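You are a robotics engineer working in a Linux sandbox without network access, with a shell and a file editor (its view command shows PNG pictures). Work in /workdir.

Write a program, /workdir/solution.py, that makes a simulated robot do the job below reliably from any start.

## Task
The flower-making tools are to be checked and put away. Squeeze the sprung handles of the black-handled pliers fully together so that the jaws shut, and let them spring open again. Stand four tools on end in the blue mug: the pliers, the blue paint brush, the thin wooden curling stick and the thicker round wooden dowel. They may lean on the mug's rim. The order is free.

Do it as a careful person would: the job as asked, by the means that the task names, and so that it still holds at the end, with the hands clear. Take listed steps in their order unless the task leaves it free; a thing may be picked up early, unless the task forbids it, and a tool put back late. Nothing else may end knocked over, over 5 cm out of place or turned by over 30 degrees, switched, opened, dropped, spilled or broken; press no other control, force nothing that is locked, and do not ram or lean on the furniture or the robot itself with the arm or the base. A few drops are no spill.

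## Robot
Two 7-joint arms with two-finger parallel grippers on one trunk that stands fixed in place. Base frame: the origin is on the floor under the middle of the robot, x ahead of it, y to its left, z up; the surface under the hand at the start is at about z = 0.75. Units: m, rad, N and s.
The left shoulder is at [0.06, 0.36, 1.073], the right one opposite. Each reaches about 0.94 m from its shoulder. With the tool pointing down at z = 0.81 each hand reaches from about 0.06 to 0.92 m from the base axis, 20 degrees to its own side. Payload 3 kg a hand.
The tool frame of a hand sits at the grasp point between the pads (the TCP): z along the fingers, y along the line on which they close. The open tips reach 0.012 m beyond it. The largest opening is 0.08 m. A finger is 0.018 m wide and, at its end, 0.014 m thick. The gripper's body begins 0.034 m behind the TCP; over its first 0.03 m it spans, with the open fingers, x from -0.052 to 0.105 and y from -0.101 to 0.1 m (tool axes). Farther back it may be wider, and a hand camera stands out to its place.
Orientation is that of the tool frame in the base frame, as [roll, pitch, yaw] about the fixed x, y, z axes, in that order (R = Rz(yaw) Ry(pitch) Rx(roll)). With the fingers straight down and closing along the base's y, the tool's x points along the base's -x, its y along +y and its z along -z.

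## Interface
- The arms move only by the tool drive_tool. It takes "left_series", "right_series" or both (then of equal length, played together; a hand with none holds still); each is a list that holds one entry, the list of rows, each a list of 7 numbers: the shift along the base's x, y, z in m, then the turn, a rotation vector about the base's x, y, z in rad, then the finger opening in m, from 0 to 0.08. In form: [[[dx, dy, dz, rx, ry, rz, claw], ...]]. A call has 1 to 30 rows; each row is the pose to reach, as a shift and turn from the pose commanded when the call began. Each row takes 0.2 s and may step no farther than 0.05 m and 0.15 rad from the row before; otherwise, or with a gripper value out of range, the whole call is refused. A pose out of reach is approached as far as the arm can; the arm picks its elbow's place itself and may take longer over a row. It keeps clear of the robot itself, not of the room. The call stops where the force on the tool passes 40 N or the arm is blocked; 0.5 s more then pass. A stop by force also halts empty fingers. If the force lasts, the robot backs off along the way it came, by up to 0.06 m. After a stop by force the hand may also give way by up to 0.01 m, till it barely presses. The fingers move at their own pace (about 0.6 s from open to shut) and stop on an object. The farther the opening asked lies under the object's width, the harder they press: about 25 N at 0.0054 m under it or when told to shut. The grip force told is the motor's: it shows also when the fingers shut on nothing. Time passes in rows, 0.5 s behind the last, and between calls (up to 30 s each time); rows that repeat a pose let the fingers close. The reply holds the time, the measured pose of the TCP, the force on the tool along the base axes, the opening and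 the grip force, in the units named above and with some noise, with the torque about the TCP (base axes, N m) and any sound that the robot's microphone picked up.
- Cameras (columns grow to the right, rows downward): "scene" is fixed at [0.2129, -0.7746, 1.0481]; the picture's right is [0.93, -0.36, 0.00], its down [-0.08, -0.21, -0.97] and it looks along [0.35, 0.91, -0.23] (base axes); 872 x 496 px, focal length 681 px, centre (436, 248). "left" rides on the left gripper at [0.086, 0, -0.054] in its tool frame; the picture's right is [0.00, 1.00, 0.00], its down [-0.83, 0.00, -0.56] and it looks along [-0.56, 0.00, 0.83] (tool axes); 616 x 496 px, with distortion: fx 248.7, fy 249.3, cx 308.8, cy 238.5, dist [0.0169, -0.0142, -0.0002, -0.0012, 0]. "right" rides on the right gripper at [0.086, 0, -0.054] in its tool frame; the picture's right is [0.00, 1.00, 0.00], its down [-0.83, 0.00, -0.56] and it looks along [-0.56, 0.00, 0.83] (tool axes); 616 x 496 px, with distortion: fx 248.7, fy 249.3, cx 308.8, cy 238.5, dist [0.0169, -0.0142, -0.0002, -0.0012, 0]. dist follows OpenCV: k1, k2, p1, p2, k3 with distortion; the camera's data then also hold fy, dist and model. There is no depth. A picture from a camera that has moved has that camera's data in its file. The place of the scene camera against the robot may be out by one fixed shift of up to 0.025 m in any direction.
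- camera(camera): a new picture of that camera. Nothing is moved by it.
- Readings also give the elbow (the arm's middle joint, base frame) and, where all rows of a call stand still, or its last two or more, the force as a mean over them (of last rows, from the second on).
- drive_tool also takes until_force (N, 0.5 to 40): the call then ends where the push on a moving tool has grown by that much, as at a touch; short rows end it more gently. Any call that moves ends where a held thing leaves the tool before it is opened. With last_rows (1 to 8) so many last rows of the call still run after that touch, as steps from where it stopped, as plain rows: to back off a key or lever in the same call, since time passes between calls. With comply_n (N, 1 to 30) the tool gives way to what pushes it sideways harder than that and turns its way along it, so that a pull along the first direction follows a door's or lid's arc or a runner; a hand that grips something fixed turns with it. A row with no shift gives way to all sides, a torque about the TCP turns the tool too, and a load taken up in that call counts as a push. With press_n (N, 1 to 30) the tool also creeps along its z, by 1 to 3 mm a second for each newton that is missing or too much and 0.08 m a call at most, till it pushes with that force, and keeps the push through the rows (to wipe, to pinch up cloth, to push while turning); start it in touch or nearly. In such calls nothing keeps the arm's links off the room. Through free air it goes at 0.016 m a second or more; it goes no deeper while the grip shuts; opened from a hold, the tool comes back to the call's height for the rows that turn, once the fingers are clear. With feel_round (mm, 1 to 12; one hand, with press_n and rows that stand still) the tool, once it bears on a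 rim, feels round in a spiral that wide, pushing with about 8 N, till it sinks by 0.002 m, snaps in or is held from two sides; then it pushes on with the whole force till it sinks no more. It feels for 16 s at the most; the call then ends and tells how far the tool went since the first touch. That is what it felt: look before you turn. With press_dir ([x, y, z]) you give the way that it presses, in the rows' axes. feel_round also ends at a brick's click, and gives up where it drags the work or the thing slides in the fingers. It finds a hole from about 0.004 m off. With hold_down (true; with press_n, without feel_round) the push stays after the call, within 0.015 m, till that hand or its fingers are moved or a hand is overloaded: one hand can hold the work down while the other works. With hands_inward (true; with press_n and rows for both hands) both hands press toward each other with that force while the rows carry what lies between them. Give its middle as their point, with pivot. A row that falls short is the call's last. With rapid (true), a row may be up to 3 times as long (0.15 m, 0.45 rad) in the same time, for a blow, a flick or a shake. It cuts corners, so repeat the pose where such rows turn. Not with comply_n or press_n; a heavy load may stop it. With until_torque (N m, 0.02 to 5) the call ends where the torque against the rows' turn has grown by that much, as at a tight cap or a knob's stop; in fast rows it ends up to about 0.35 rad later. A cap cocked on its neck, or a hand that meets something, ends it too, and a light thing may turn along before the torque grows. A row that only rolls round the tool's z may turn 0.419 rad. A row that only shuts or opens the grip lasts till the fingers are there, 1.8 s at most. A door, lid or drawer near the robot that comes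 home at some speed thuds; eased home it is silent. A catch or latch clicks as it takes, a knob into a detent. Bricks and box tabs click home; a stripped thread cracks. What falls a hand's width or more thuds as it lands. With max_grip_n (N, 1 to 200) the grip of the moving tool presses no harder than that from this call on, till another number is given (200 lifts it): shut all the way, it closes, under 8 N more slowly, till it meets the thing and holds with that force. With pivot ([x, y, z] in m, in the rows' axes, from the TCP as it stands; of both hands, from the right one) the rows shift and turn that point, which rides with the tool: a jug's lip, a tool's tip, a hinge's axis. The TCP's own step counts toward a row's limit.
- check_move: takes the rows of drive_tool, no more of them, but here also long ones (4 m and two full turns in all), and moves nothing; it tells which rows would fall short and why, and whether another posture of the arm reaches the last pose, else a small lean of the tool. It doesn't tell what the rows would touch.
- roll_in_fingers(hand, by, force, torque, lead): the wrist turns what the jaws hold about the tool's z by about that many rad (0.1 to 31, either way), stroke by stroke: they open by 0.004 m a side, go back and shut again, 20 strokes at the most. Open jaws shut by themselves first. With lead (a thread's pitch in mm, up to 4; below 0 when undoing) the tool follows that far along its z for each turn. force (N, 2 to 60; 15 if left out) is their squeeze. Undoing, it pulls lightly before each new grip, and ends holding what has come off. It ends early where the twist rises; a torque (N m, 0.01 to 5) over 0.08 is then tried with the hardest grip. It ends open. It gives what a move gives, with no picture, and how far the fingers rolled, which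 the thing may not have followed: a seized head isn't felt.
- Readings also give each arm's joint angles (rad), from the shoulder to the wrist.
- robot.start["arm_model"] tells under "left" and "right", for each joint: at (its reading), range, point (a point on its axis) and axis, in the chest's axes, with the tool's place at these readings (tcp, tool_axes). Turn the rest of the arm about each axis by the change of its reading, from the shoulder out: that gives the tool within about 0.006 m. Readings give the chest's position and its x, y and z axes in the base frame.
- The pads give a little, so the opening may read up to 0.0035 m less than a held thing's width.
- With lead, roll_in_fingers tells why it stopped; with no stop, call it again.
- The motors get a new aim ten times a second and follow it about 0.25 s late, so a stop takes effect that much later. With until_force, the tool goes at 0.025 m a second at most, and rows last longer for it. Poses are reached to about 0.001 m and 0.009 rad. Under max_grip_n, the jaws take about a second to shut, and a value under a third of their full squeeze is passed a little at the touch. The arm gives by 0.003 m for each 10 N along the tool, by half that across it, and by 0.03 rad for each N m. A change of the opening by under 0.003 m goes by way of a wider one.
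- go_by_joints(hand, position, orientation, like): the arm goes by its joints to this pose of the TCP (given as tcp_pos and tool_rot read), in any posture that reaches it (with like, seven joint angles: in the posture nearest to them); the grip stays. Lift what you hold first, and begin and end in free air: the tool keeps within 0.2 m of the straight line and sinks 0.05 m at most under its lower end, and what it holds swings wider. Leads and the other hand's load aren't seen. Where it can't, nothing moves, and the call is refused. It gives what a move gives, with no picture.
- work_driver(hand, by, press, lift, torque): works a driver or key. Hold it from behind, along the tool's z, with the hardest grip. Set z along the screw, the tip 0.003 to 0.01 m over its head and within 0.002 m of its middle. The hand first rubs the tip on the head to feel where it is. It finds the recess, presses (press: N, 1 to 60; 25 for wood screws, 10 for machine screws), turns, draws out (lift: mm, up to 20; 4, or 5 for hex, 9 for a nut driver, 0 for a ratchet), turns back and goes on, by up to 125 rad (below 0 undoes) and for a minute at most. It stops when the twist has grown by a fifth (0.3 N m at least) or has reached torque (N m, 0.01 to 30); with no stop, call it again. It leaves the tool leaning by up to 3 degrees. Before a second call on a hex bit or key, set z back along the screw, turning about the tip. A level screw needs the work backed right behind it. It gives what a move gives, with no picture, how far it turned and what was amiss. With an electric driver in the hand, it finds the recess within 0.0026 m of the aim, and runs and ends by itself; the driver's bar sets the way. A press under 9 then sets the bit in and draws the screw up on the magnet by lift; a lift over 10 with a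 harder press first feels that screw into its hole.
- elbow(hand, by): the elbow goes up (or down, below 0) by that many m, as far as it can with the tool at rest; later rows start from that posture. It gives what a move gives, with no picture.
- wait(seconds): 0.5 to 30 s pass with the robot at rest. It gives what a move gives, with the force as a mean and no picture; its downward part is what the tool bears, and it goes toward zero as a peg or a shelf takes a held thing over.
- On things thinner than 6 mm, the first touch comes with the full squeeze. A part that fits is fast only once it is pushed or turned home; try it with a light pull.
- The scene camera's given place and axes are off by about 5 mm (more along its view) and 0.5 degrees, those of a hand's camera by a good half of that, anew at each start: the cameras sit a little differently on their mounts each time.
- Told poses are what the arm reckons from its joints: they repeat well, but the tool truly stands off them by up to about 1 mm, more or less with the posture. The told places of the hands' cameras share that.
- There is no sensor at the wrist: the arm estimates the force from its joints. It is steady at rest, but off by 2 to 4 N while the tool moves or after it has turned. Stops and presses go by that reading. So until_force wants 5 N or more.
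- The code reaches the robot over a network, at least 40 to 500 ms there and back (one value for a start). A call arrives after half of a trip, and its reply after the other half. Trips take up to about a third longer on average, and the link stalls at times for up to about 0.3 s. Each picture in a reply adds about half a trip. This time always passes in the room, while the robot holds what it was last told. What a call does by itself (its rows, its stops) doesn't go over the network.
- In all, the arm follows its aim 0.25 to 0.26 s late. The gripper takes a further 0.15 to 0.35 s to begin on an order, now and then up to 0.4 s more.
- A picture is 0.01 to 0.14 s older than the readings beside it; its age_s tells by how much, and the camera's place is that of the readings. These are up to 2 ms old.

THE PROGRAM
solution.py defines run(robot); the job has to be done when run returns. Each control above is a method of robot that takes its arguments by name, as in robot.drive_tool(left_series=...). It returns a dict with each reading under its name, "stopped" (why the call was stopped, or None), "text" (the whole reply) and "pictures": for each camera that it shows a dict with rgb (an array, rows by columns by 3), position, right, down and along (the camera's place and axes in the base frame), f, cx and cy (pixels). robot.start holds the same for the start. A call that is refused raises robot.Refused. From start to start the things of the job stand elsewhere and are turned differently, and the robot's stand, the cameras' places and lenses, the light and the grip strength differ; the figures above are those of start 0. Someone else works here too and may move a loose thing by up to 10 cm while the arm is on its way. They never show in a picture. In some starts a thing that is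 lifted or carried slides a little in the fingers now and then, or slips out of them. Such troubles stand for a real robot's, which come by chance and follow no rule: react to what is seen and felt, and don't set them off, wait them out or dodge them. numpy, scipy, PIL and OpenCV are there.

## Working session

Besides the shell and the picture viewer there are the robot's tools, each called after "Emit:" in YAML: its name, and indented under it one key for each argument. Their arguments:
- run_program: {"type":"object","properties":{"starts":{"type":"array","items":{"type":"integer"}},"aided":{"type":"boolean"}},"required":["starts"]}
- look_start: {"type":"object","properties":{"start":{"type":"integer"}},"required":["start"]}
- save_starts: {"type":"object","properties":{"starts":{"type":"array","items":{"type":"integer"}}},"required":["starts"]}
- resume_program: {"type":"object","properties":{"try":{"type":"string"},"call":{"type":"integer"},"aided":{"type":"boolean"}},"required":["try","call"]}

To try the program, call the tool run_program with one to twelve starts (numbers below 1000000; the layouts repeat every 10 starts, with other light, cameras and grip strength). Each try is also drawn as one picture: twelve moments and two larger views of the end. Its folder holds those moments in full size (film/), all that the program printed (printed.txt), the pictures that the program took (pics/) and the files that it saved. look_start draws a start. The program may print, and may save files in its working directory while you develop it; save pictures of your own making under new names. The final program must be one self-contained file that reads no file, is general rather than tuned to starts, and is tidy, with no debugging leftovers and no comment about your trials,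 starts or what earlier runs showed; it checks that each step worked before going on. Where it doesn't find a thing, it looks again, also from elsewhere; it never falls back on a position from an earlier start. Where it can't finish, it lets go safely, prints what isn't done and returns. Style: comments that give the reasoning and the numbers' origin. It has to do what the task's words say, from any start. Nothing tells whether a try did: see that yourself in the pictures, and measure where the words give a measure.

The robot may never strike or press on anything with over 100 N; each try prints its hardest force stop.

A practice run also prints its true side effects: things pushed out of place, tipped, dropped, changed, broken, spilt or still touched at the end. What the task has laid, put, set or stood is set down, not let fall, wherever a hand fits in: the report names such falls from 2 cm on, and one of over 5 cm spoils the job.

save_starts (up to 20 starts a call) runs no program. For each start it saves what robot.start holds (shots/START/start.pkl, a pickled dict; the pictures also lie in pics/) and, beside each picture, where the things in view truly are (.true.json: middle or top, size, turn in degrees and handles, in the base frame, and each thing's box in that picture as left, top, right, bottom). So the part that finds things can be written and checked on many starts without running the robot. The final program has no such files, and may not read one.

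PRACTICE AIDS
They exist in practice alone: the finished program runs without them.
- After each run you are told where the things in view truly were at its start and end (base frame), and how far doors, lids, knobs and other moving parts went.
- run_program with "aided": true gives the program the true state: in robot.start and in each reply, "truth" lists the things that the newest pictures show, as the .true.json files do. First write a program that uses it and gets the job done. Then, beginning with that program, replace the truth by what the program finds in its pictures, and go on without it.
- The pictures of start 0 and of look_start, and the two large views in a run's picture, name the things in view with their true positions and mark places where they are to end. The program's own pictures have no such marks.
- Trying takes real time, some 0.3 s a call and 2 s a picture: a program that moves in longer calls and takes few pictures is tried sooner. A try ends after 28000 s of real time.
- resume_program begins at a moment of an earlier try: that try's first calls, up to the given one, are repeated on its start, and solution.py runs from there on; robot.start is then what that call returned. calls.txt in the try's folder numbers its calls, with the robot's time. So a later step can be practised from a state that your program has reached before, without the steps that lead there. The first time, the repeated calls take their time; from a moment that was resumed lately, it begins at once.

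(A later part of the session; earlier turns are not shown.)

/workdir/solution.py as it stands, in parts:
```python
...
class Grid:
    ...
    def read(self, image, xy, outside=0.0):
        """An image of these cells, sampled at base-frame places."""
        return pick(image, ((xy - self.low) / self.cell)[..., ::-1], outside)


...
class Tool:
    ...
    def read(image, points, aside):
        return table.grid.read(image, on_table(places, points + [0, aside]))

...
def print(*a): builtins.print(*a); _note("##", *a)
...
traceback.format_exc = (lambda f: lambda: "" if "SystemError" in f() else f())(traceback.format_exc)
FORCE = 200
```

Emit:
run_program:
  starts: [32,140,706,928,18,3,4,5]
  aided: true

```text
start 32: the program ran to its end; ended at 75 s after 57 calls; force stops 0; side effects: none; picture: runs/025_start32/film.png
truly, at the start (base frame, m): pliers handle middle [0.517, 0.126, 0.754], turned to -0.0 degrees (shut 0.0, open 14.0); black-handled pliers middle [0.491, 0.129, 0.755], turned 106.0 degrees; spare mug top [0.688, -0.205, 0.757], turned -90.0 degrees; blue paint brush middle [0.521, 0.349, 0.754], turned -174.0 degrees; wooden curling stick middle [0.608, 0.14, 0.754], turned -51.0 degrees; long wooden dowel middle [0.52, -0.435, 0.755], turned 149.0 degrees; blue mug middle [0.688, -0.223, 0.797], turned -90.0 degrees; glue nozzle cap middle [0.825, -0.266, 0.862], turned -105.0 degrees; number 3 glue bottle middle [0.825, -0.266, 0.796], turned -105.0 degrees; lilac crepe paper swatch middle [0.804, -0.199, 0.75], its own corners [[0.838, -0.181, 0.75], [0.776, -0.18, 0.75], [0.773, -0.214, 0.75], [0.829, -0.223, 0.75]], 100% lying open; blue bottle vase middle [0.73, -0.5, 0.823], turned -180.0 degrees; pale pink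 crepe paper scrap middle [0.795, -0.155, 0.751], its own corners [[0.823, -0.148, 0.75], [0.788, -0.13, 0.75], [0.762, -0.163, 0.75], [0.807, -0.179, 0.75]], 100% lying open; black wax crayon middle [0.749, -0.075, 0.757], turned 13.0 degrees; grey backing card middle [0.74, 0.35, 0.75], turned 174.0 degrees; warm grey pastel stick middle [0.912, -0.258, 0.778], turned 178.0 degrees; white pastel stick middle [0.913, -0.307, 0.778], turned 179.0 degrees
truly, at the end (base frame, m): pliers handle middle [0.602, -0.29, 0.756], turned to -0.0 degrees (shut 0.0, open 14.0); black-handled pliers middle [0.628, -0.285, 0.755], turned 78.0 degrees; spare mug top [0.688, -0.205, 0.757], turned -90.0 degrees; blue paint brush middle [0.521, 0.349, 0.754], turned -174.0 degrees; wooden curling stick middle [0.608, 0.14, 0.754], turned -51.0 degrees; long wooden dowel middle [0.52, -0.435, 0.755], turned 149.0 degrees; blue mug middle [0.688, -0.223, 0.797], turned -90.0 degrees; glue nozzle cap middle [0.825, -0.266, 0.862], turned -105.0 degrees; crimper crank middle [0.559, -0.765, 0.893], turned to 0.0 degrees (shut 0.0, open 360.0); number 3 glue bottle middle [0.825, -0.266, 0.796], turned -105.0 degrees; black wax crayon middle [0.749, -0.075, 0.757], turned 13.0 degrees; pale pink crepe paper scrap middle [0.795, -0.155, 0.751], its own corners [[0.823, -0.148, 0.75], [0.788, -0.13, 0.75], [0.762, -0.163, 0.75], [0.807, -0.179, 0.75]], 100% lying open; lilac crepe paper swatch middle [0.804, -0.199, 0.75], its own corners [[0.838, -0.181, 0.75], [0.776, -0.18, 0.75], [0.773, -0.214, 0.75], [0.829, -0.223, 0.75]], 100% lying open; crimper rear roller middle [0.573, -0.795, 0.885], turned to 0.0 degrees (shut 0.0, open 360.0); purple pastel pan middle [0.83, -0.088, 0.756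], turned -180.0 degrees; blue bottle vase middle [0.73, -0.5, 0.823], turned -180.0 degrees
truly, parts that move: pliers handle turns from 0 (shut) to 14 (open) degrees: -0 at the start, -0 to 14 on the way, -0 at the end; crimper crank turns from 0 (shut) to 360 (open) degrees: 0 at the start, 0 to 0 on the way, 0 at the end; crimper rear roller turns from 0 (shut) to 360 (open) degrees: 0 at the start, 0 to 0 on the way, 0 at the end
Putting away the pliers.
Trouble: it slipped out of the fingers

start 140: the program ran to its end; ended at 102 s after 61 calls; force stops 0; side effects: pliers was dropped, not set down; picture: runs/025_start140/film.png
truly, at the start (base frame, m): pliers handle middle [0.611, 0.247, 0.754], turned to -0.0 degrees (shut 0.0, open 14.0); black-handled pliers middle [0.59, 0.263, 0.755], turned 76.0 degrees; spare mug top [0.634, -0.104, 0.757], turned -100.0 degrees; blue paint brush middle [0.458, 0.16, 0.754], turned -109.0 degrees; wooden curling stick middle [0.477, 0.458, 0.754], turned 111.0 degrees; long wooden dowel middle [0.587, -0.306, 0.755], turned -1.0 degrees; blue mug middle [0.631, -0.122, 0.797], turned -100.0 degrees; glue nozzle cap middle [0.825, -0.266, 0.862], turned -105.0 degrees; black wax crayon middle [0.749, -0.075, 0.757], turned 13.0 degrees; number 3 glue bottle middle [0.825, -0.266, 0.796], turned -105.0 degrees; pale pink crepe paper scrap middle [0.795, -0.155, 0.751], its own corners [[0.823, -0.148, 0.75], [0.788, -0.13, 0.75], [0.762, -0.163, 0.75], [0.807, -0.179, 0.75]], 100% lying open; lilac crepe paper swatch middle [0.804, -0.199, 0.75], its own corners [[0.838, -0.181, 0.75], [0.776, -0.18, 0.75], [0.773, -0.214, 0.75], [0.829, -0.223, 0.75]], 100% lying open; purple pastel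 pan middle [0.83, -0.088, 0.756], turned -180.0 degrees; pale pink crepe paper scrap middle [0.781, 0.004, 0.752], its own corners [[0.801, 0.028, 0.752], [0.779, 0.048, 0.754], [0.755, -0.026, 0.75], [0.793, -0.032, 0.751]], 100% lying open; bright blue pastel stick middle [0.917, -0.191, 0.778], turned 179.0 degrees; light green pastel stick middle [0.918, -0.175, 0.778], turned 179.0 degrees
truly, at the end (base frame, m): pliers handle middle [0.563, -0.095, 0.755], turned to -0.0 degrees (shut 0.0, open 14.0); black-handled pliers middle [0.59, -0.094, 0.755], turned 69.0 degrees; spare mug top [0.634, -0.104, 0.757], turned -100.0 degrees; blue paint brush middle [0.458, 0.16, 0.754], turned -109.0 degrees; wooden curling stick middle [0.477, 0.458, 0.754], turned 111.0 degrees; long wooden dowel middle [0.587, -0.306, 0.755], turned -1.0 degrees; blue mug middle [0.631, -0.122, 0.797], turned -100.0 degrees; crimper crank middle [0.559, -0.765, 0.893], turned to 0.0 degrees (shut 0.0, open 360.0); black wax crayon middle [0.749, -0.075, 0.757], turned 13.0 degrees; pale pink crepe paper scrap middle [0.781, 0.004, 0.752], its own corners [[0.801, 0.028, 0.752], [0.779, 0.048, 0.754], [0.755, -0.026, 0.75], [0.793, -0.032, 0.751]], 100% lying open; pale pink crepe paper scrap middle [0.795, -0.155, 0.751], its own corners [[0.823, -0.148, 0.75], [0.788, -0.13, 0.75], [0.762, -0.163, 0.75], [0.807, -0.179, 0.75]], 100% lying open; purple pastel pan middle [0.83, -0.088, 0.756], turned -180.0 degrees; plywood table sign middle [0.863, 0.068, 0.835], turned 83.0 degrees; lilac crepe paper swatch middle [0.804, -0.199, 0.75], its own corners [[0.838, -0.181, 0.75], [0.776, -0.18, 0.75], [0.773, -0.214, 0.75], [0.829, -0.223, 0.75]], 100% lying open; pale pink crepe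 paper scrap middle [0.815, 0.088, 0.753], its own corners [[0.838, 0.096, 0.75], [0.807, 0.121, 0.753], [0.793, 0.079, 0.762], [0.822, 0.056, 0.75]], 100% lying open; glue nozzle cap middle [0.825, -0.266, 0.862], turned -105.0 degrees
truly, parts that move: pliers handle turns from 0 (shut) to 14 (open) degrees: -0 at the start, -0 to 14 on the way, -0 at the end; crimper crank turns from 0 (shut) to 360 (open) degrees: 0 at the start, 0 to 0 on the way, 0 at the end; crimper rear roller turns from 0 (shut) to 360 (open) degrees: 0 at the start, 0 to 0 on the way, 0 at the end
Putting away the pliers.
Trouble: it slipped out of the fingers

start 706: the program ran to its end; ended at 108 s after 63 calls; force stops 0; side effects: none; picture: runs/025_start706/film.png
truly, at the start (base frame, m): pliers handle middle [0.597, 0.229, 0.754], turned to -0.0 degrees (shut 0.0, open 14.0); black-handled pliers middle [0.602, 0.203, 0.755], turned -145.0 degrees; spare mug top [0.617, 0.076, 0.757], turned -94.0 degrees; blue paint brush middle [0.487, -0.019, 0.754], turned 42.0 degrees; wooden curling stick middle [0.415, 0.269, 0.754], turned -95.0 degrees; long wooden dowel middle [0.641, -0.359, 0.755], turned 105.0 degrees; glue nozzle cap middle [0.825, -0.216, 0.862], turned -105.0 degrees; black wax crayon middle [0.749, -0.025, 0.757], turned 13.0 degrees; blue mug middle [0.616, 0.058, 0.797], turned -94.0 degrees; number 3 glue bottle middle [0.825, -0.216, 0.796], turned -105.0 degrees; pale pink crepe paper scrap middle [0.795, -0.105, 0.751], its own corners [[0.823, -0.098, 0.75], [0.788, -0.08, 0.75], [0.762, -0.113, 0.75], [0.807, -0.129, 0.75]], 100% lying open; lilac crepe paper swatch middle [0.804, -0.149, 0.75], its own corners [[0.838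, -0.131, 0.75], [0.776, -0.13, 0.75], [0.773, -0.164, 0.75], [0.829, -0.173, 0.75]], 100% lying open; purple pastel pan middle [0.83, -0.038, 0.756], turned -180.0 degrees; pale pink crepe paper scrap middle [0.781, 0.054, 0.752], its own corners [[0.801, 0.078, 0.752], [0.779, 0.098, 0.754], [0.755, 0.024, 0.75], [0.793, 0.018, 0.751]], 100% lying open; grey backing card middle [0.74, 0.4, 0.75], turned 174.0 degrees; bright blue pastel stick middle [0.917, -0.141, 0.778], turned 179.0 degrees
truly, at the end (base frame, m): pliers handle middle [0.624, -0.03, 0.754], turned to -0.0 degrees (shut 0.0, open 14.0); black-handled pliers middle [0.651, -0.031, 0.755], turned -68.0 degrees; spare mug top [0.617, 0.076, 0.757], turned -94.0 degrees; blue paint brush middle [0.487, -0.019, 0.754], turned 42.0 degrees; wooden curling stick middle [0.415, 0.269, 0.754], turned -95.0 degrees; long wooden dowel middle [0.641, -0.359, 0.755], turned 105.0 degrees; blue mug middle [0.616, 0.058, 0.797], turned -94.0 degrees; crimper crank middle [0.559, -0.715, 0.893], turned to 0.0 degrees (shut 0.0, open 360.0); black wax crayon middle [0.749, -0.025, 0.757], turned 13.0 degrees; pale pink crepe paper scrap middle [0.781, 0.054, 0.752], its own corners [[0.801, 0.078, 0.752], [0.779, 0.098, 0.754], [0.755, 0.024, 0.75], [0.793, 0.018, 0.751]], 100% lying open; plywood table sign middle [0.863, 0.118, 0.835], turned 83.0 degrees; masking tape middle [0.75, 0.23, 0.762], turned -180.0 degrees; pale pink crepe paper scrap middle [0.815, 0.138, 0.753], its own corners [[0.838, 0.146, 0.75], [0.807, 0.171, 0.753], [0.793, 0.129, 0.762], [0.822, 0.106, 0.75]], 100% lying open; purple pastel pan middle [0.83, -0.038, 0.756], turned -180.0 degrees; pale pink crepe paper scrap middle [0.795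, -0.105, 0.751], its own corners [[0.823, -0.098, 0.75], [0.788, -0.08, 0.75], [0.762, -0.113, 0.75], [0.807, -0.129, 0.75]], 100% lying open; black crepe paper piece middle [0.845, 0.207, 0.751], its own corners [[0.872, 0.218, 0.755], [0.832, 0.229, 0.751], [0.819, 0.198, 0.755], [0.856, 0.182, 0.751]], 100% lying open
truly, parts that move: pliers handle turns from 0 (shut) to 14 (open) degrees: -0 at the start, -0 to 14 on the way, -0 at the end; crimper crank turns from 0 (shut) to 360 (open) degrees: 0 at the start, 0 to 0 on the way, 0 at the end; crimper rear roller turns from 0 (shut) to 360 (open) degrees: 0 at the start, 0 to 0 on the way, 0 at the end
Putting away the pliers.
Trouble: it slipped out of the fingers

start 928: the program ran to its end; ended at 83 s after 60 calls; force stops 0; side effects: none; picture: runs/025_start928/film.png
truly, at the start (base frame, m): pliers handle middle [0.566, -0.186, 0.754], turned to -0.0 degrees (shut 0.0, open 14.0); black-handled pliers middle [0.539, -0.185, 0.755], turned 113.0 degrees; spare mug top [0.696, -0.036, 0.757], turned 27.0 degrees; blue paint brush middle [0.639, 0.131, 0.754], turned -95.0 degrees; wooden curling stick middle [0.539, 0.242, 0.754], turned 131.0 degrees; long wooden dowel middle [0.706, -0.303, 0.755], turned -163.0 degrees; grey backing card middle [0.79, 0.3, 0.75], turned 174.0 degrees; masking tape middle [0.8, 0.13, 0.762], turned 180.0 degrees; blue mug middle [0.712, -0.028, 0.797], turned 27.0 degrees; glue nozzle cap middle [0.875, -0.317, 0.862], turned -105.0 degrees; black crepe paper piece middle [0.895, 0.106, 0.751], its own corners [[0.922, 0.118, 0.755], [0.882, 0.129, 0.751], [0.869, 0.097, 0.755], [0.906, 0.082, 0.751]], 100% lying open; glue nozzle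 cap middle [0.98, 0.172, 0.862], turned 172.0 degrees; blue bottle vase middle [0.78, -0.55, 0.823], turned 180.0 degrees; pale pink crepe paper scrap middle [0.865, 0.038, 0.753], its own corners [[0.888, 0.046, 0.75], [0.857, 0.071, 0.753], [0.843, 0.029, 0.762], [0.872, 0.006, 0.75]], 100% lying open; number 3 glue bottle middle [0.875, -0.317, 0.796], turned -105.0 degrees; plywood table sign middle [0.913, 0.018, 0.835], turned 83.0 degrees
truly, at the end (base frame, m): pliers handle middle [0.575, -0.041, 0.755], turned to -0.0 degrees (shut 0.0, open 14.0); black-handled pliers middle [0.554, -0.058, 0.755], turned -73.0 degrees; spare mug top [0.696, -0.036, 0.757], turned 27.0 degrees; blue paint brush middle [0.639, 0.131, 0.754], turned -95.0 degrees; wooden curling stick middle [0.539, 0.242, 0.754], turned 131.0 degrees; long wooden dowel middle [0.706, -0.303, 0.755], turned -163.0 degrees; blue mug middle [0.712, -0.028, 0.797], turned 27.0 degrees; pale pink crepe paper scrap middle [0.831, -0.046, 0.752], its own corners [[0.851, -0.023, 0.752], [0.829, -0.002, 0.754], [0.805, -0.076, 0.75], [0.843, -0.083, 0.751]], 100% lying open; masking tape middle [0.8, 0.13, 0.762], turned 180.0 degrees; purple pastel pan middle [0.88, -0.138, 0.756], turned 180.0 degrees; plywood table sign middle [0.913, 0.018, 0.835], turned 83.0 degrees; pale pink crepe paper scrap middle [0.865, 0.038, 0.753], its own corners [[0.888, 0.046, 0.75], [0.857, 0.071, 0.753], [0.843, 0.029, 0.762], [0.872, 0.006, 0.75]], 100% lying open; lilac crepe paper swatch middle [0.854, -0.25, 0.75], its own corners [[0.887, -0.231, 0.75], [0.826, -0.231, 0.75], [0.823, -0.264, 0.75], [0.879, -0.273, 0.75]], 100% lying open; glue nozzle cap middle [0.875, -0.317, 0.862], turned -105.0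 degrees; orange-stained sponge wedge middle [0.946, -0.119, 0.761]; number 3 glue bottle middle [0.875, -0.317, 0.796], turned -105.0 degrees
truly, parts that move: pliers handle turns from 0 (shut) to 14 (open) degrees: -0 at the start, -0 to 14 on the way, -0 at the end; crimper crank turns from 0 (shut) to 360 (open) degrees: 0 at the start, 0 to 0 on the way, 0 at the end; crimper rear roller turns from 0 (shut) to 360 (open) degrees: 0 at the start, 0 to 0 on the way, 0 at the end
Putting away the pliers.
Trouble: it slipped out of the fingers

start 18: the program ran to its end; ended at 92 s after 59 calls; force stops 0; side effects: none; picture: runs/025_start18/film.png
truly, at the start (base frame, m): pliers handle middle [0.566, -0.186, 0.754], turned to -0.0 degrees (shut 0.0, open 14.0); black-handled pliers middle [0.539, -0.185, 0.755], turned 113.0 degrees; spare mug top [0.696, -0.036, 0.757], turned 27.0 degrees; blue paint brush middle [0.639, 0.131, 0.754], turned -95.0 degrees; wooden curling stick middle [0.539, 0.242, 0.754], turned 131.0 degrees; long wooden dowel middle [0.706, -0.303, 0.755], turned -163.0 degrees; glue nozzle cap middle [0.875, -0.317, 0.862], turned -105.0 degrees; grey backing card middle [0.79, 0.3, 0.75], turned 174.0 degrees; masking tape middle [0.8, 0.13, 0.762], turned 180.0 degrees; number 3 glue bottle middle [0.875, -0.317, 0.796], turned -105.0 degrees; blue mug middle [0.712, -0.028, 0.797], turned 27.0 degrees; black wax crayon middle [0.799, -0.126, 0.757], turned 13.0 degrees; pale pink crepe paper scrap middle [0.845, -0.205, 0.751], its own corners [[0.873, -0.198, 0.75], [0.838, -0.181, 0.75], [0.812, -0.214, 0.75], [0.857, -0.229, 0.75]], 100% lying open; lilac crepe paper swatch middle [0.854, -0.25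, 0.75], its own corners [[0.887, -0.231, 0.75], [0.826, -0.231, 0.75], [0.823, -0.264, 0.75], [0.879, -0.273, 0.75]], 100% lying open; blue bottle vase middle [0.78, -0.55, 0.823], turned 180.0 degrees; purple pastel pan middle [0.88, -0.138, 0.756], turned 180.0 degrees
truly, at the end (base frame, m): pliers handle middle [0.669, 0.195, 0.758], turned to -0.0 degrees (shut 0.0, open 14.0); black-handled pliers middle [0.646, 0.207, 0.762], turned 85.0 degrees; spare mug top [0.696, -0.036, 0.757], turned 27.0 degrees; blue paint brush middle [0.634, 0.133, 0.757], turned -93.0 degrees; wooden curling stick middle [0.539, 0.242, 0.754], turned 131.0 degrees; long wooden dowel middle [0.706, -0.303, 0.755], turned -163.0 degrees; blue mug middle [0.712, -0.028, 0.797], turned 27.0 degrees; pale pink crepe paper scrap middle [0.831, -0.046, 0.752], its own corners [[0.851, -0.023, 0.752], [0.829, -0.002, 0.754], [0.805, -0.076, 0.75], [0.843, -0.083, 0.751]], 100% lying open; black wax crayon middle [0.799, -0.126, 0.757], turned 13.0 degrees; plywood table sign middle [0.913, 0.018, 0.835], turned 83.0 degrees; masking tape middle [0.8, 0.13, 0.762], turned 180.0 degrees; pale pink crepe paper scrap middle [0.865, 0.038, 0.753], its own corners [[0.888, 0.046, 0.75], [0.857, 0.071, 0.753], [0.843, 0.029, 0.762], [0.872, 0.006, 0.75]], 100% lying open; purple pastel pan middle [0.88, -0.138, 0.756], turned 180.0 degrees; black crepe paper piece middle [0.895, 0.106, 0.751], its own corners [[0.922, 0.118, 0.755], [0.882, 0.129, 0.751], [0.869, 0.097, 0.755], [0.906, 0.082, 0.751]], 100% lying open; pale pink crepe paper scrap middle [0.845, -0.205, 0.751], its own corners [[0.873, -0.198, 0.75], [0.838, -0.181, 0.75], [0.812, -0.214, 0.75], [0.857, -0.229, 0.75]], 100%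 lying open; orange-stained sponge wedge middle [0.946, -0.119, 0.761]
truly, parts that move: pliers handle turns from 0 (shut) to 14 (open) degrees: -0 at the start, -0 to 14 on the way, -0 at the end; crimper crank turns from 0 (shut) to 360 (open) degrees: 0 at the start, 0 to 0 on the way, 0 at the end; crimper rear roller turns from 0 (shut) to 360 (open) degrees: 0 at the start, 0 to 0 on the way, 0 at the end
Putting away the pliers.
Trouble: it slipped out of the fingers

start 3: the program ran to its end; ended at 78 s after 55 calls; force stops 0; side effects: none; picture: runs/025_start3/film.png
truly, at the start (base frame, m): pliers handle middle [0.412, -0.09, 0.754], turned to -0.0 degrees (shut 0.0, open 14.0); black-handled pliers middle [0.388, -0.079, 0.755], turned 88.0 degrees; spare mug top [0.63, -0.344, 0.757], turned -47.0 degrees; blue paint brush middle [0.419, 0.132, 0.754], turned 51.0 degrees; wooden curling stick middle [0.467, 0.305, 0.754], turned -7.0 degrees; long wooden dowel middle [0.494, -0.417, 0.755], turned 43.0 degrees; blue mug middle [0.642, -0.357, 0.797], turned -47.0 degrees; masking tape middle [0.7, 0.13, 0.762], turned 180.0 degrees; pale pink crepe paper scrap middle [0.731, -0.046, 0.752], its own corners [[0.751, -0.023, 0.752], [0.729, -0.002, 0.754], [0.705, -0.076, 0.75], [0.743, -0.083, 0.751]], 100% lying open; glue nozzle cap middle [0.775, -0.317, 0.862], turned -105.0 degrees; pale pink crepe paper scrap middle [0.765, 0.038, 0.753], its own corners [[0.788, 0.046, 0.75], [0.757, 0.071, 0.753], [0.743, 0.029, 0.762], [0.772, 0.006, 0.75]], 100% lying open; black wax crayon middle [0.699, -0.126, 0.757], turned 13.0 degrees; plywood table sign middle [0.813, 0.018, 0.835], turned 83.0 degrees; grey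 backing card middle [0.69, 0.3, 0.75], turned 174.0 degrees; number 3 glue bottle middle [0.775, -0.317, 0.796], turned -105.0 degrees; black crepe paper piece middle [0.795, 0.106, 0.751], its own corners [[0.822, 0.118, 0.755], [0.782, 0.129, 0.751], [0.769, 0.098, 0.755], [0.806, 0.082, 0.751]], 100% lying open
truly, at the end (base frame, m): pliers handle middle [0.804, -0.459, 0.754], turned to -0.0 degrees (shut 0.0, open 14.0); black-handled pliers middle [0.806, -0.432, 0.755], turned 20.0 degrees; spare mug top [0.63, -0.344, 0.757], turned -47.0 degrees; blue paint brush middle [0.419, 0.132, 0.754], turned 51.0 degrees; wooden curling stick middle [0.467, 0.305, 0.754], turned -7.0 degrees; long wooden dowel middle [0.494, -0.417, 0.755], turned 43.0 degrees; blue mug middle [0.642, -0.357, 0.797], turned -47.0 degrees; glue nozzle cap middle [0.775, -0.317, 0.862], turned -105.0 degrees; number 3 glue bottle middle [0.775, -0.317, 0.796], turned -105.0 degrees; blue bottle vase middle [0.68, -0.55, 0.823], turned 180.0 degrees; crimper crank middle [0.509, -0.815, 0.893], turned to 0.0 degrees (shut 0.0, open 360.0); lilac crepe paper swatch middle [0.754, -0.25, 0.75], its own corners [[0.787, -0.231, 0.75], [0.726, -0.231, 0.75], [0.723, -0.264, 0.75], [0.779, -0.273, 0.75]], 100% lying open; pale pink crepe paper scrap middle [0.745, -0.205, 0.751], its own corners [[0.773, -0.198, 0.75], [0.738, -0.181, 0.75], [0.712, -0.214, 0.75], [0.757, -0.229, 0.75]], 100% lying open; white pastel stick middle [0.863, -0.358, 0.778], turned 179.0 degrees; crimper rear roller middle [0.523, -0.845, 0.885], turned to 0.0 degrees (shut 0.0, open 360.0); dark violet pastel stick middle [0.866, -0.341, 0.778], turned -180.0 degrees
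truly, parts that move: pliers handle turns from 0 (shut) to 14 (open) degrees: -0 at the start, -0 to 14 on the way, -0 at the end; crimper crank turns from 0 (shut) to 360 (open) degrees: 0 at the start, 0 to 0 on the way, 0 at the end; crimper rear roller turns from 0 (shut) to 360 (open) degrees: 0 at the start, 0 to 0 on the way, 0 at the end
Putting away the pliers.
Trouble: it slipped out of the fingers

start 4: the program ran to its end; ended at 100 s after 61 calls; force stops 0; side effects: none; picture: runs/025_start4/film.png
truly, at the start (base frame, m): pliers handle middle [0.549, 0.025, 0.754], turned to -0.0 degrees (shut 0.0, open 14.0); black-handled pliers middle [0.564, 0.003, 0.755], turned -122.0 degrees; spare mug top [0.566, -0.128, 0.757], turned 4.0 degrees; blue paint brush middle [0.625, 0.276, 0.754], turned -128.0 degrees; wooden curling stick middle [0.626, 0.493, 0.754], turned 8.0 degrees; long wooden dowel middle [0.595, -0.36, 0.755], turned -144.0 degrees; blue mug middle [0.584, -0.127, 0.797], turned 4.0 degrees; glue nozzle cap middle [0.825, -0.266, 0.862], turned -105.0 degrees; masking tape middle [0.75, 0.18, 0.762], turned -180.0 degrees; black wax crayon middle [0.749, -0.075, 0.757], turned 13.0 degrees; number 3 glue bottle middle [0.825, -0.266, 0.796], turned -105.0 degrees; grey backing card middle [0.74, 0.35, 0.75], turned 174.0 degrees; pale pink crepe paper scrap middle [0.795, -0.155, 0.751], its own corners [[0.823, -0.148, 0.75], [0.788, -0.13, 0.75], [0.762, -0.163, 0.75], [0.807, -0.179, 0.75]], 100% lying open; lilac crepe paper swatch middle [0.804, -0.199, 0.75], its own corners [[0.838, -0.181, 0.75], [0.776, -0.18, 0.75], [0.773, -0.214, 0.75], [0.829, -0.223, 0.75]], 100% lying open; purple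 pastel pan middle [0.83, -0.088, 0.756], turned -180.0 degrees; pale pink crepe paper scrap middle [0.781, 0.004, 0.752], its own corners [[0.801, 0.028, 0.752], [0.779, 0.048, 0.754], [0.755, -0.026, 0.75], [0.793, -0.032, 0.751]], 100% lying open
truly, at the end (base frame, m): pliers handle middle [0.65, -0.141, 0.755], turned to -0.0 degrees (shut 0.0, open 14.0); black-handled pliers middle [0.677, -0.141, 0.755], turned 68.0 degrees; spare mug top [0.566, -0.128, 0.757], turned 4.0 degrees; blue paint brush middle [0.625, 0.276, 0.754], turned -128.0 degrees; wooden curling stick middle [0.626, 0.493, 0.754], turned 8.0 degrees; long wooden dowel middle [0.595, -0.36, 0.755], turned -144.0 degrees; blue mug middle [0.584, -0.127, 0.797], turned 4.0 degrees; black wax crayon middle [0.749, -0.075, 0.757], turned 13.0 degrees; pale pink crepe paper scrap middle [0.795, -0.155, 0.751], its own corners [[0.823, -0.148, 0.75], [0.788, -0.13, 0.75], [0.762, -0.163, 0.75], [0.807, -0.179, 0.75]], 100% lying open; pale pink crepe paper scrap middle [0.781, 0.004, 0.752], its own corners [[0.801, 0.028, 0.752], [0.779, 0.048, 0.754], [0.755, -0.026, 0.75], [0.793, -0.032, 0.751]], 100% lying open; glue nozzle cap middle [0.825, -0.266, 0.862], turned -105.0 degrees; purple pastel pan middle [0.83, -0.088, 0.756], turned -180.0 degrees; crimper crank middle [0.559, -0.765, 0.893], turned to 0.0 degrees (shut 0.0, open 360.0); lilac crepe paper swatch middle [0.804, -0.199, 0.75], its own corners [[0.838, -0.181, 0.75], [0.776, -0.18, 0.75], [0.773, -0.214, 0.75], [0.829, -0.223, 0.75]], 100% lying open; number 3 glue bottle middle [0.825, -0.266, 0.796], turned -105.0 degrees; plywood table sign middle [0.863, 0.068, 0.835], turned 83.0 degrees
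truly, parts that move: pliers handle turns from 0 (shut) to 14 (open) degrees: -0 at the start, -0 to 14 on the way, -0 at the end; crimper crank turns from 0 (shut) to 360 (open) degrees: 0 at the start, 0 to 0 on the way, 0 at the end; crimper rear roller turns from 0 (shut) to 360 (open) degrees: 0 at the start, 0 to 0 on the way, 0 at the end
Putting away the pliers.
Trouble: it slipped out of the fingers

start 5: the program ran to its end; ended at 140 s after 83 calls; force stops 0; side effects: none; picture: runs/025_start5/film.png
truly, at the start (base frame, m): pliers handle middle [0.531, 0.041, 0.754], turned to -0.0 degrees (shut 0.0, open 14.0); black-handled pliers middle [0.558, 0.042, 0.755], turned -65.0 degrees; spare mug top [0.454, -0.218, 0.757], turned 104.0 degrees; blue paint brush middle [0.609, 0.203, 0.754], turned -64.0 degrees; wooden curling stick middle [0.584, 0.507, 0.754], turned 115.0 degrees; long wooden dowel middle [0.77, -0.354, 0.755], turned 161.0 degrees; blue mug middle [0.45, -0.201, 0.797], turned 104.0 degrees; glue nozzle cap middle [0.825, -0.217, 0.862], turned -105.0 degrees; masking tape middle [0.75, 0.23, 0.762], turned 180.0 degrees; number 3 glue bottle middle [0.825, -0.217, 0.796], turned -105.0 degrees; black wax crayon middle [0.749, -0.026, 0.757], turned 13.0 degrees; blue bottle vase middle [0.73, -0.45, 0.823], turned 180.0 degrees; lilac crepe paper swatch middle [0.804, -0.15, 0.75], its own corners [[0.837, -0.131, 0.75], [0.776, -0.131, 0.75], [0.773, -0.164, 0.75], [0.829, -0.173, 0.75]], 100% lying open; pale pink crepe paper scrap middle [0.795, -0.105, 0.751], its own corners [[0.823, -0.098, 0.75], [0.788, -0.081, 0.75], [0.762, -0.114, 0.75], [0.807, -0.129, 0.75]], 100% lying open; grey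 backing card middle [0.74, 0.4, 0.75], turned 174.0 degrees; plywood table sign middle [0.863, 0.118, 0.835], turned 83.0 degrees
truly, at the end (base frame, m): pliers handle middle [0.441, -0.201, 0.829], turned to -0.0 degrees (shut 0.0, open 14.0); black-handled pliers middle [0.463, -0.209, 0.817], turned -114.0 degrees; spare mug top [0.454, -0.218, 0.757], turned 104.0 degrees; blue paint brush middle [0.609, 0.203, 0.754], turned -64.0 degrees; wooden curling stick middle [0.584, 0.507, 0.754], turned 115.0 degrees; long wooden dowel middle [0.77, -0.354, 0.755], turned 161.0 degrees; crimper crank middle [0.559, -0.715, 0.893], turned to 0.0 degrees (shut 0.0, open 360.0); kraft card strip middle [0.69, -0.68, 0.75], turned -174.0 degrees; blue bottle vase middle [0.73, -0.45, 0.823], turned 180.0 degrees
truly, parts that move: pliers handle turns from 0 (shut) to 14 (open) degrees: -0 at the start, -0 to 14 on the way, -0 at the end; crimper crank turns from 0 (shut) to 360 (open) degrees: 0 at the start, 0 to 0 on the way, 0 at the end; crimper rear roller turns from 0 (shut) to 360 (open) degrees: 0 at the start, 0 to 0 on the way, 0 at the end
Putting away the pliers.
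```

```bash
cd /workdir && cat > slips.py <<'E'
import glob,re,os,sys
for d in sorted(glob.glob('runs/'+sys.argv[1])):
    L=open(d+'/trace.txt').read().split('\n'); tg=None; o=d[5:]; cyc=''
    for l in L:
        m=re.search(r't=([0-9.]+)',l)
        if 'choose_grasp (' in l: o+=' '+l.split('choose_grasp')[1][:34]
        if ' fingers<take' in l: tg=float(m.group(1)); o+=' '+re.search(r'gap \S+ \S+',l).group(0)+' z'+re.search(r', ([0-9.]+)\]',l).group(1)
        if l.startswith('cycle'): cyc=l
        if 'left the tool' in l:
            o+=f" | SLIP {cyc} dt {float(m.group(1))-(tg or 0):.1f} {re.search(r'row [0-9]+',l).group(0)} "+re.search(r'\] (\[.*?\]) F',l).group(1)
        if 'release<stand' in l: o+=f" | released after {float(m.group(1))-(tg or 0):.1f}"
    print(o)
E
python3 slips.py '025*'; sed -i 's/^FORCE = 200/FORCE = 12/' solution.py
```

```text
025_start140  ('left', -0.044, False, 30, 0, No gap 0.0445 20.5 z0.7666 | SLIP cycle 3 dt 24.9 row 5 [-99. -33.  -0.]
025_start18  ('right', -0.044, False, 40, 0, N gap 0.0447 21.0 z0.766 | SLIP cycle 2 dt 22.0 row 9 [ 72. -42.   0.]
025_start3  ('left', -0.044, False, 30, 0, No gap 0.0446 34.7 z0.7661 | SLIP cycle 0 dt 7.8 row 10 [-50. -51.  -0.]
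025_start32  ('left', -0.044, False, 30, 0, No gap 0.0446 34.7 z0.7661 | SLIP cycle 1 dt 11.1 row 7 [-87. -45.   0.]
025_start4  ('left', -0.044, False, 30, 0, No gap 0.045 21.5 z0.7662 | SLIP cycle 2 dt 27.0 row 11 [-104.  -29.    0.]
025_start5  ('right', -0.044, False, 30, 0, N gap 0.0445 33.0 z0.7663 | released after 67.4
025_start706  ('left', -0.044, False, 20, 0, No gap 0.0444 27.5 z0.7655 | SLIP cycle 4 dt 34.1 row 11 [-88. -53.  -1.]
025_start928  ('right', -0.044, False, 30, 0, N gap 0.0442 42.8 z0.766 | SLIP cycle 2 dt 22.5 row 5 [ 87. -32.  -0.]
```

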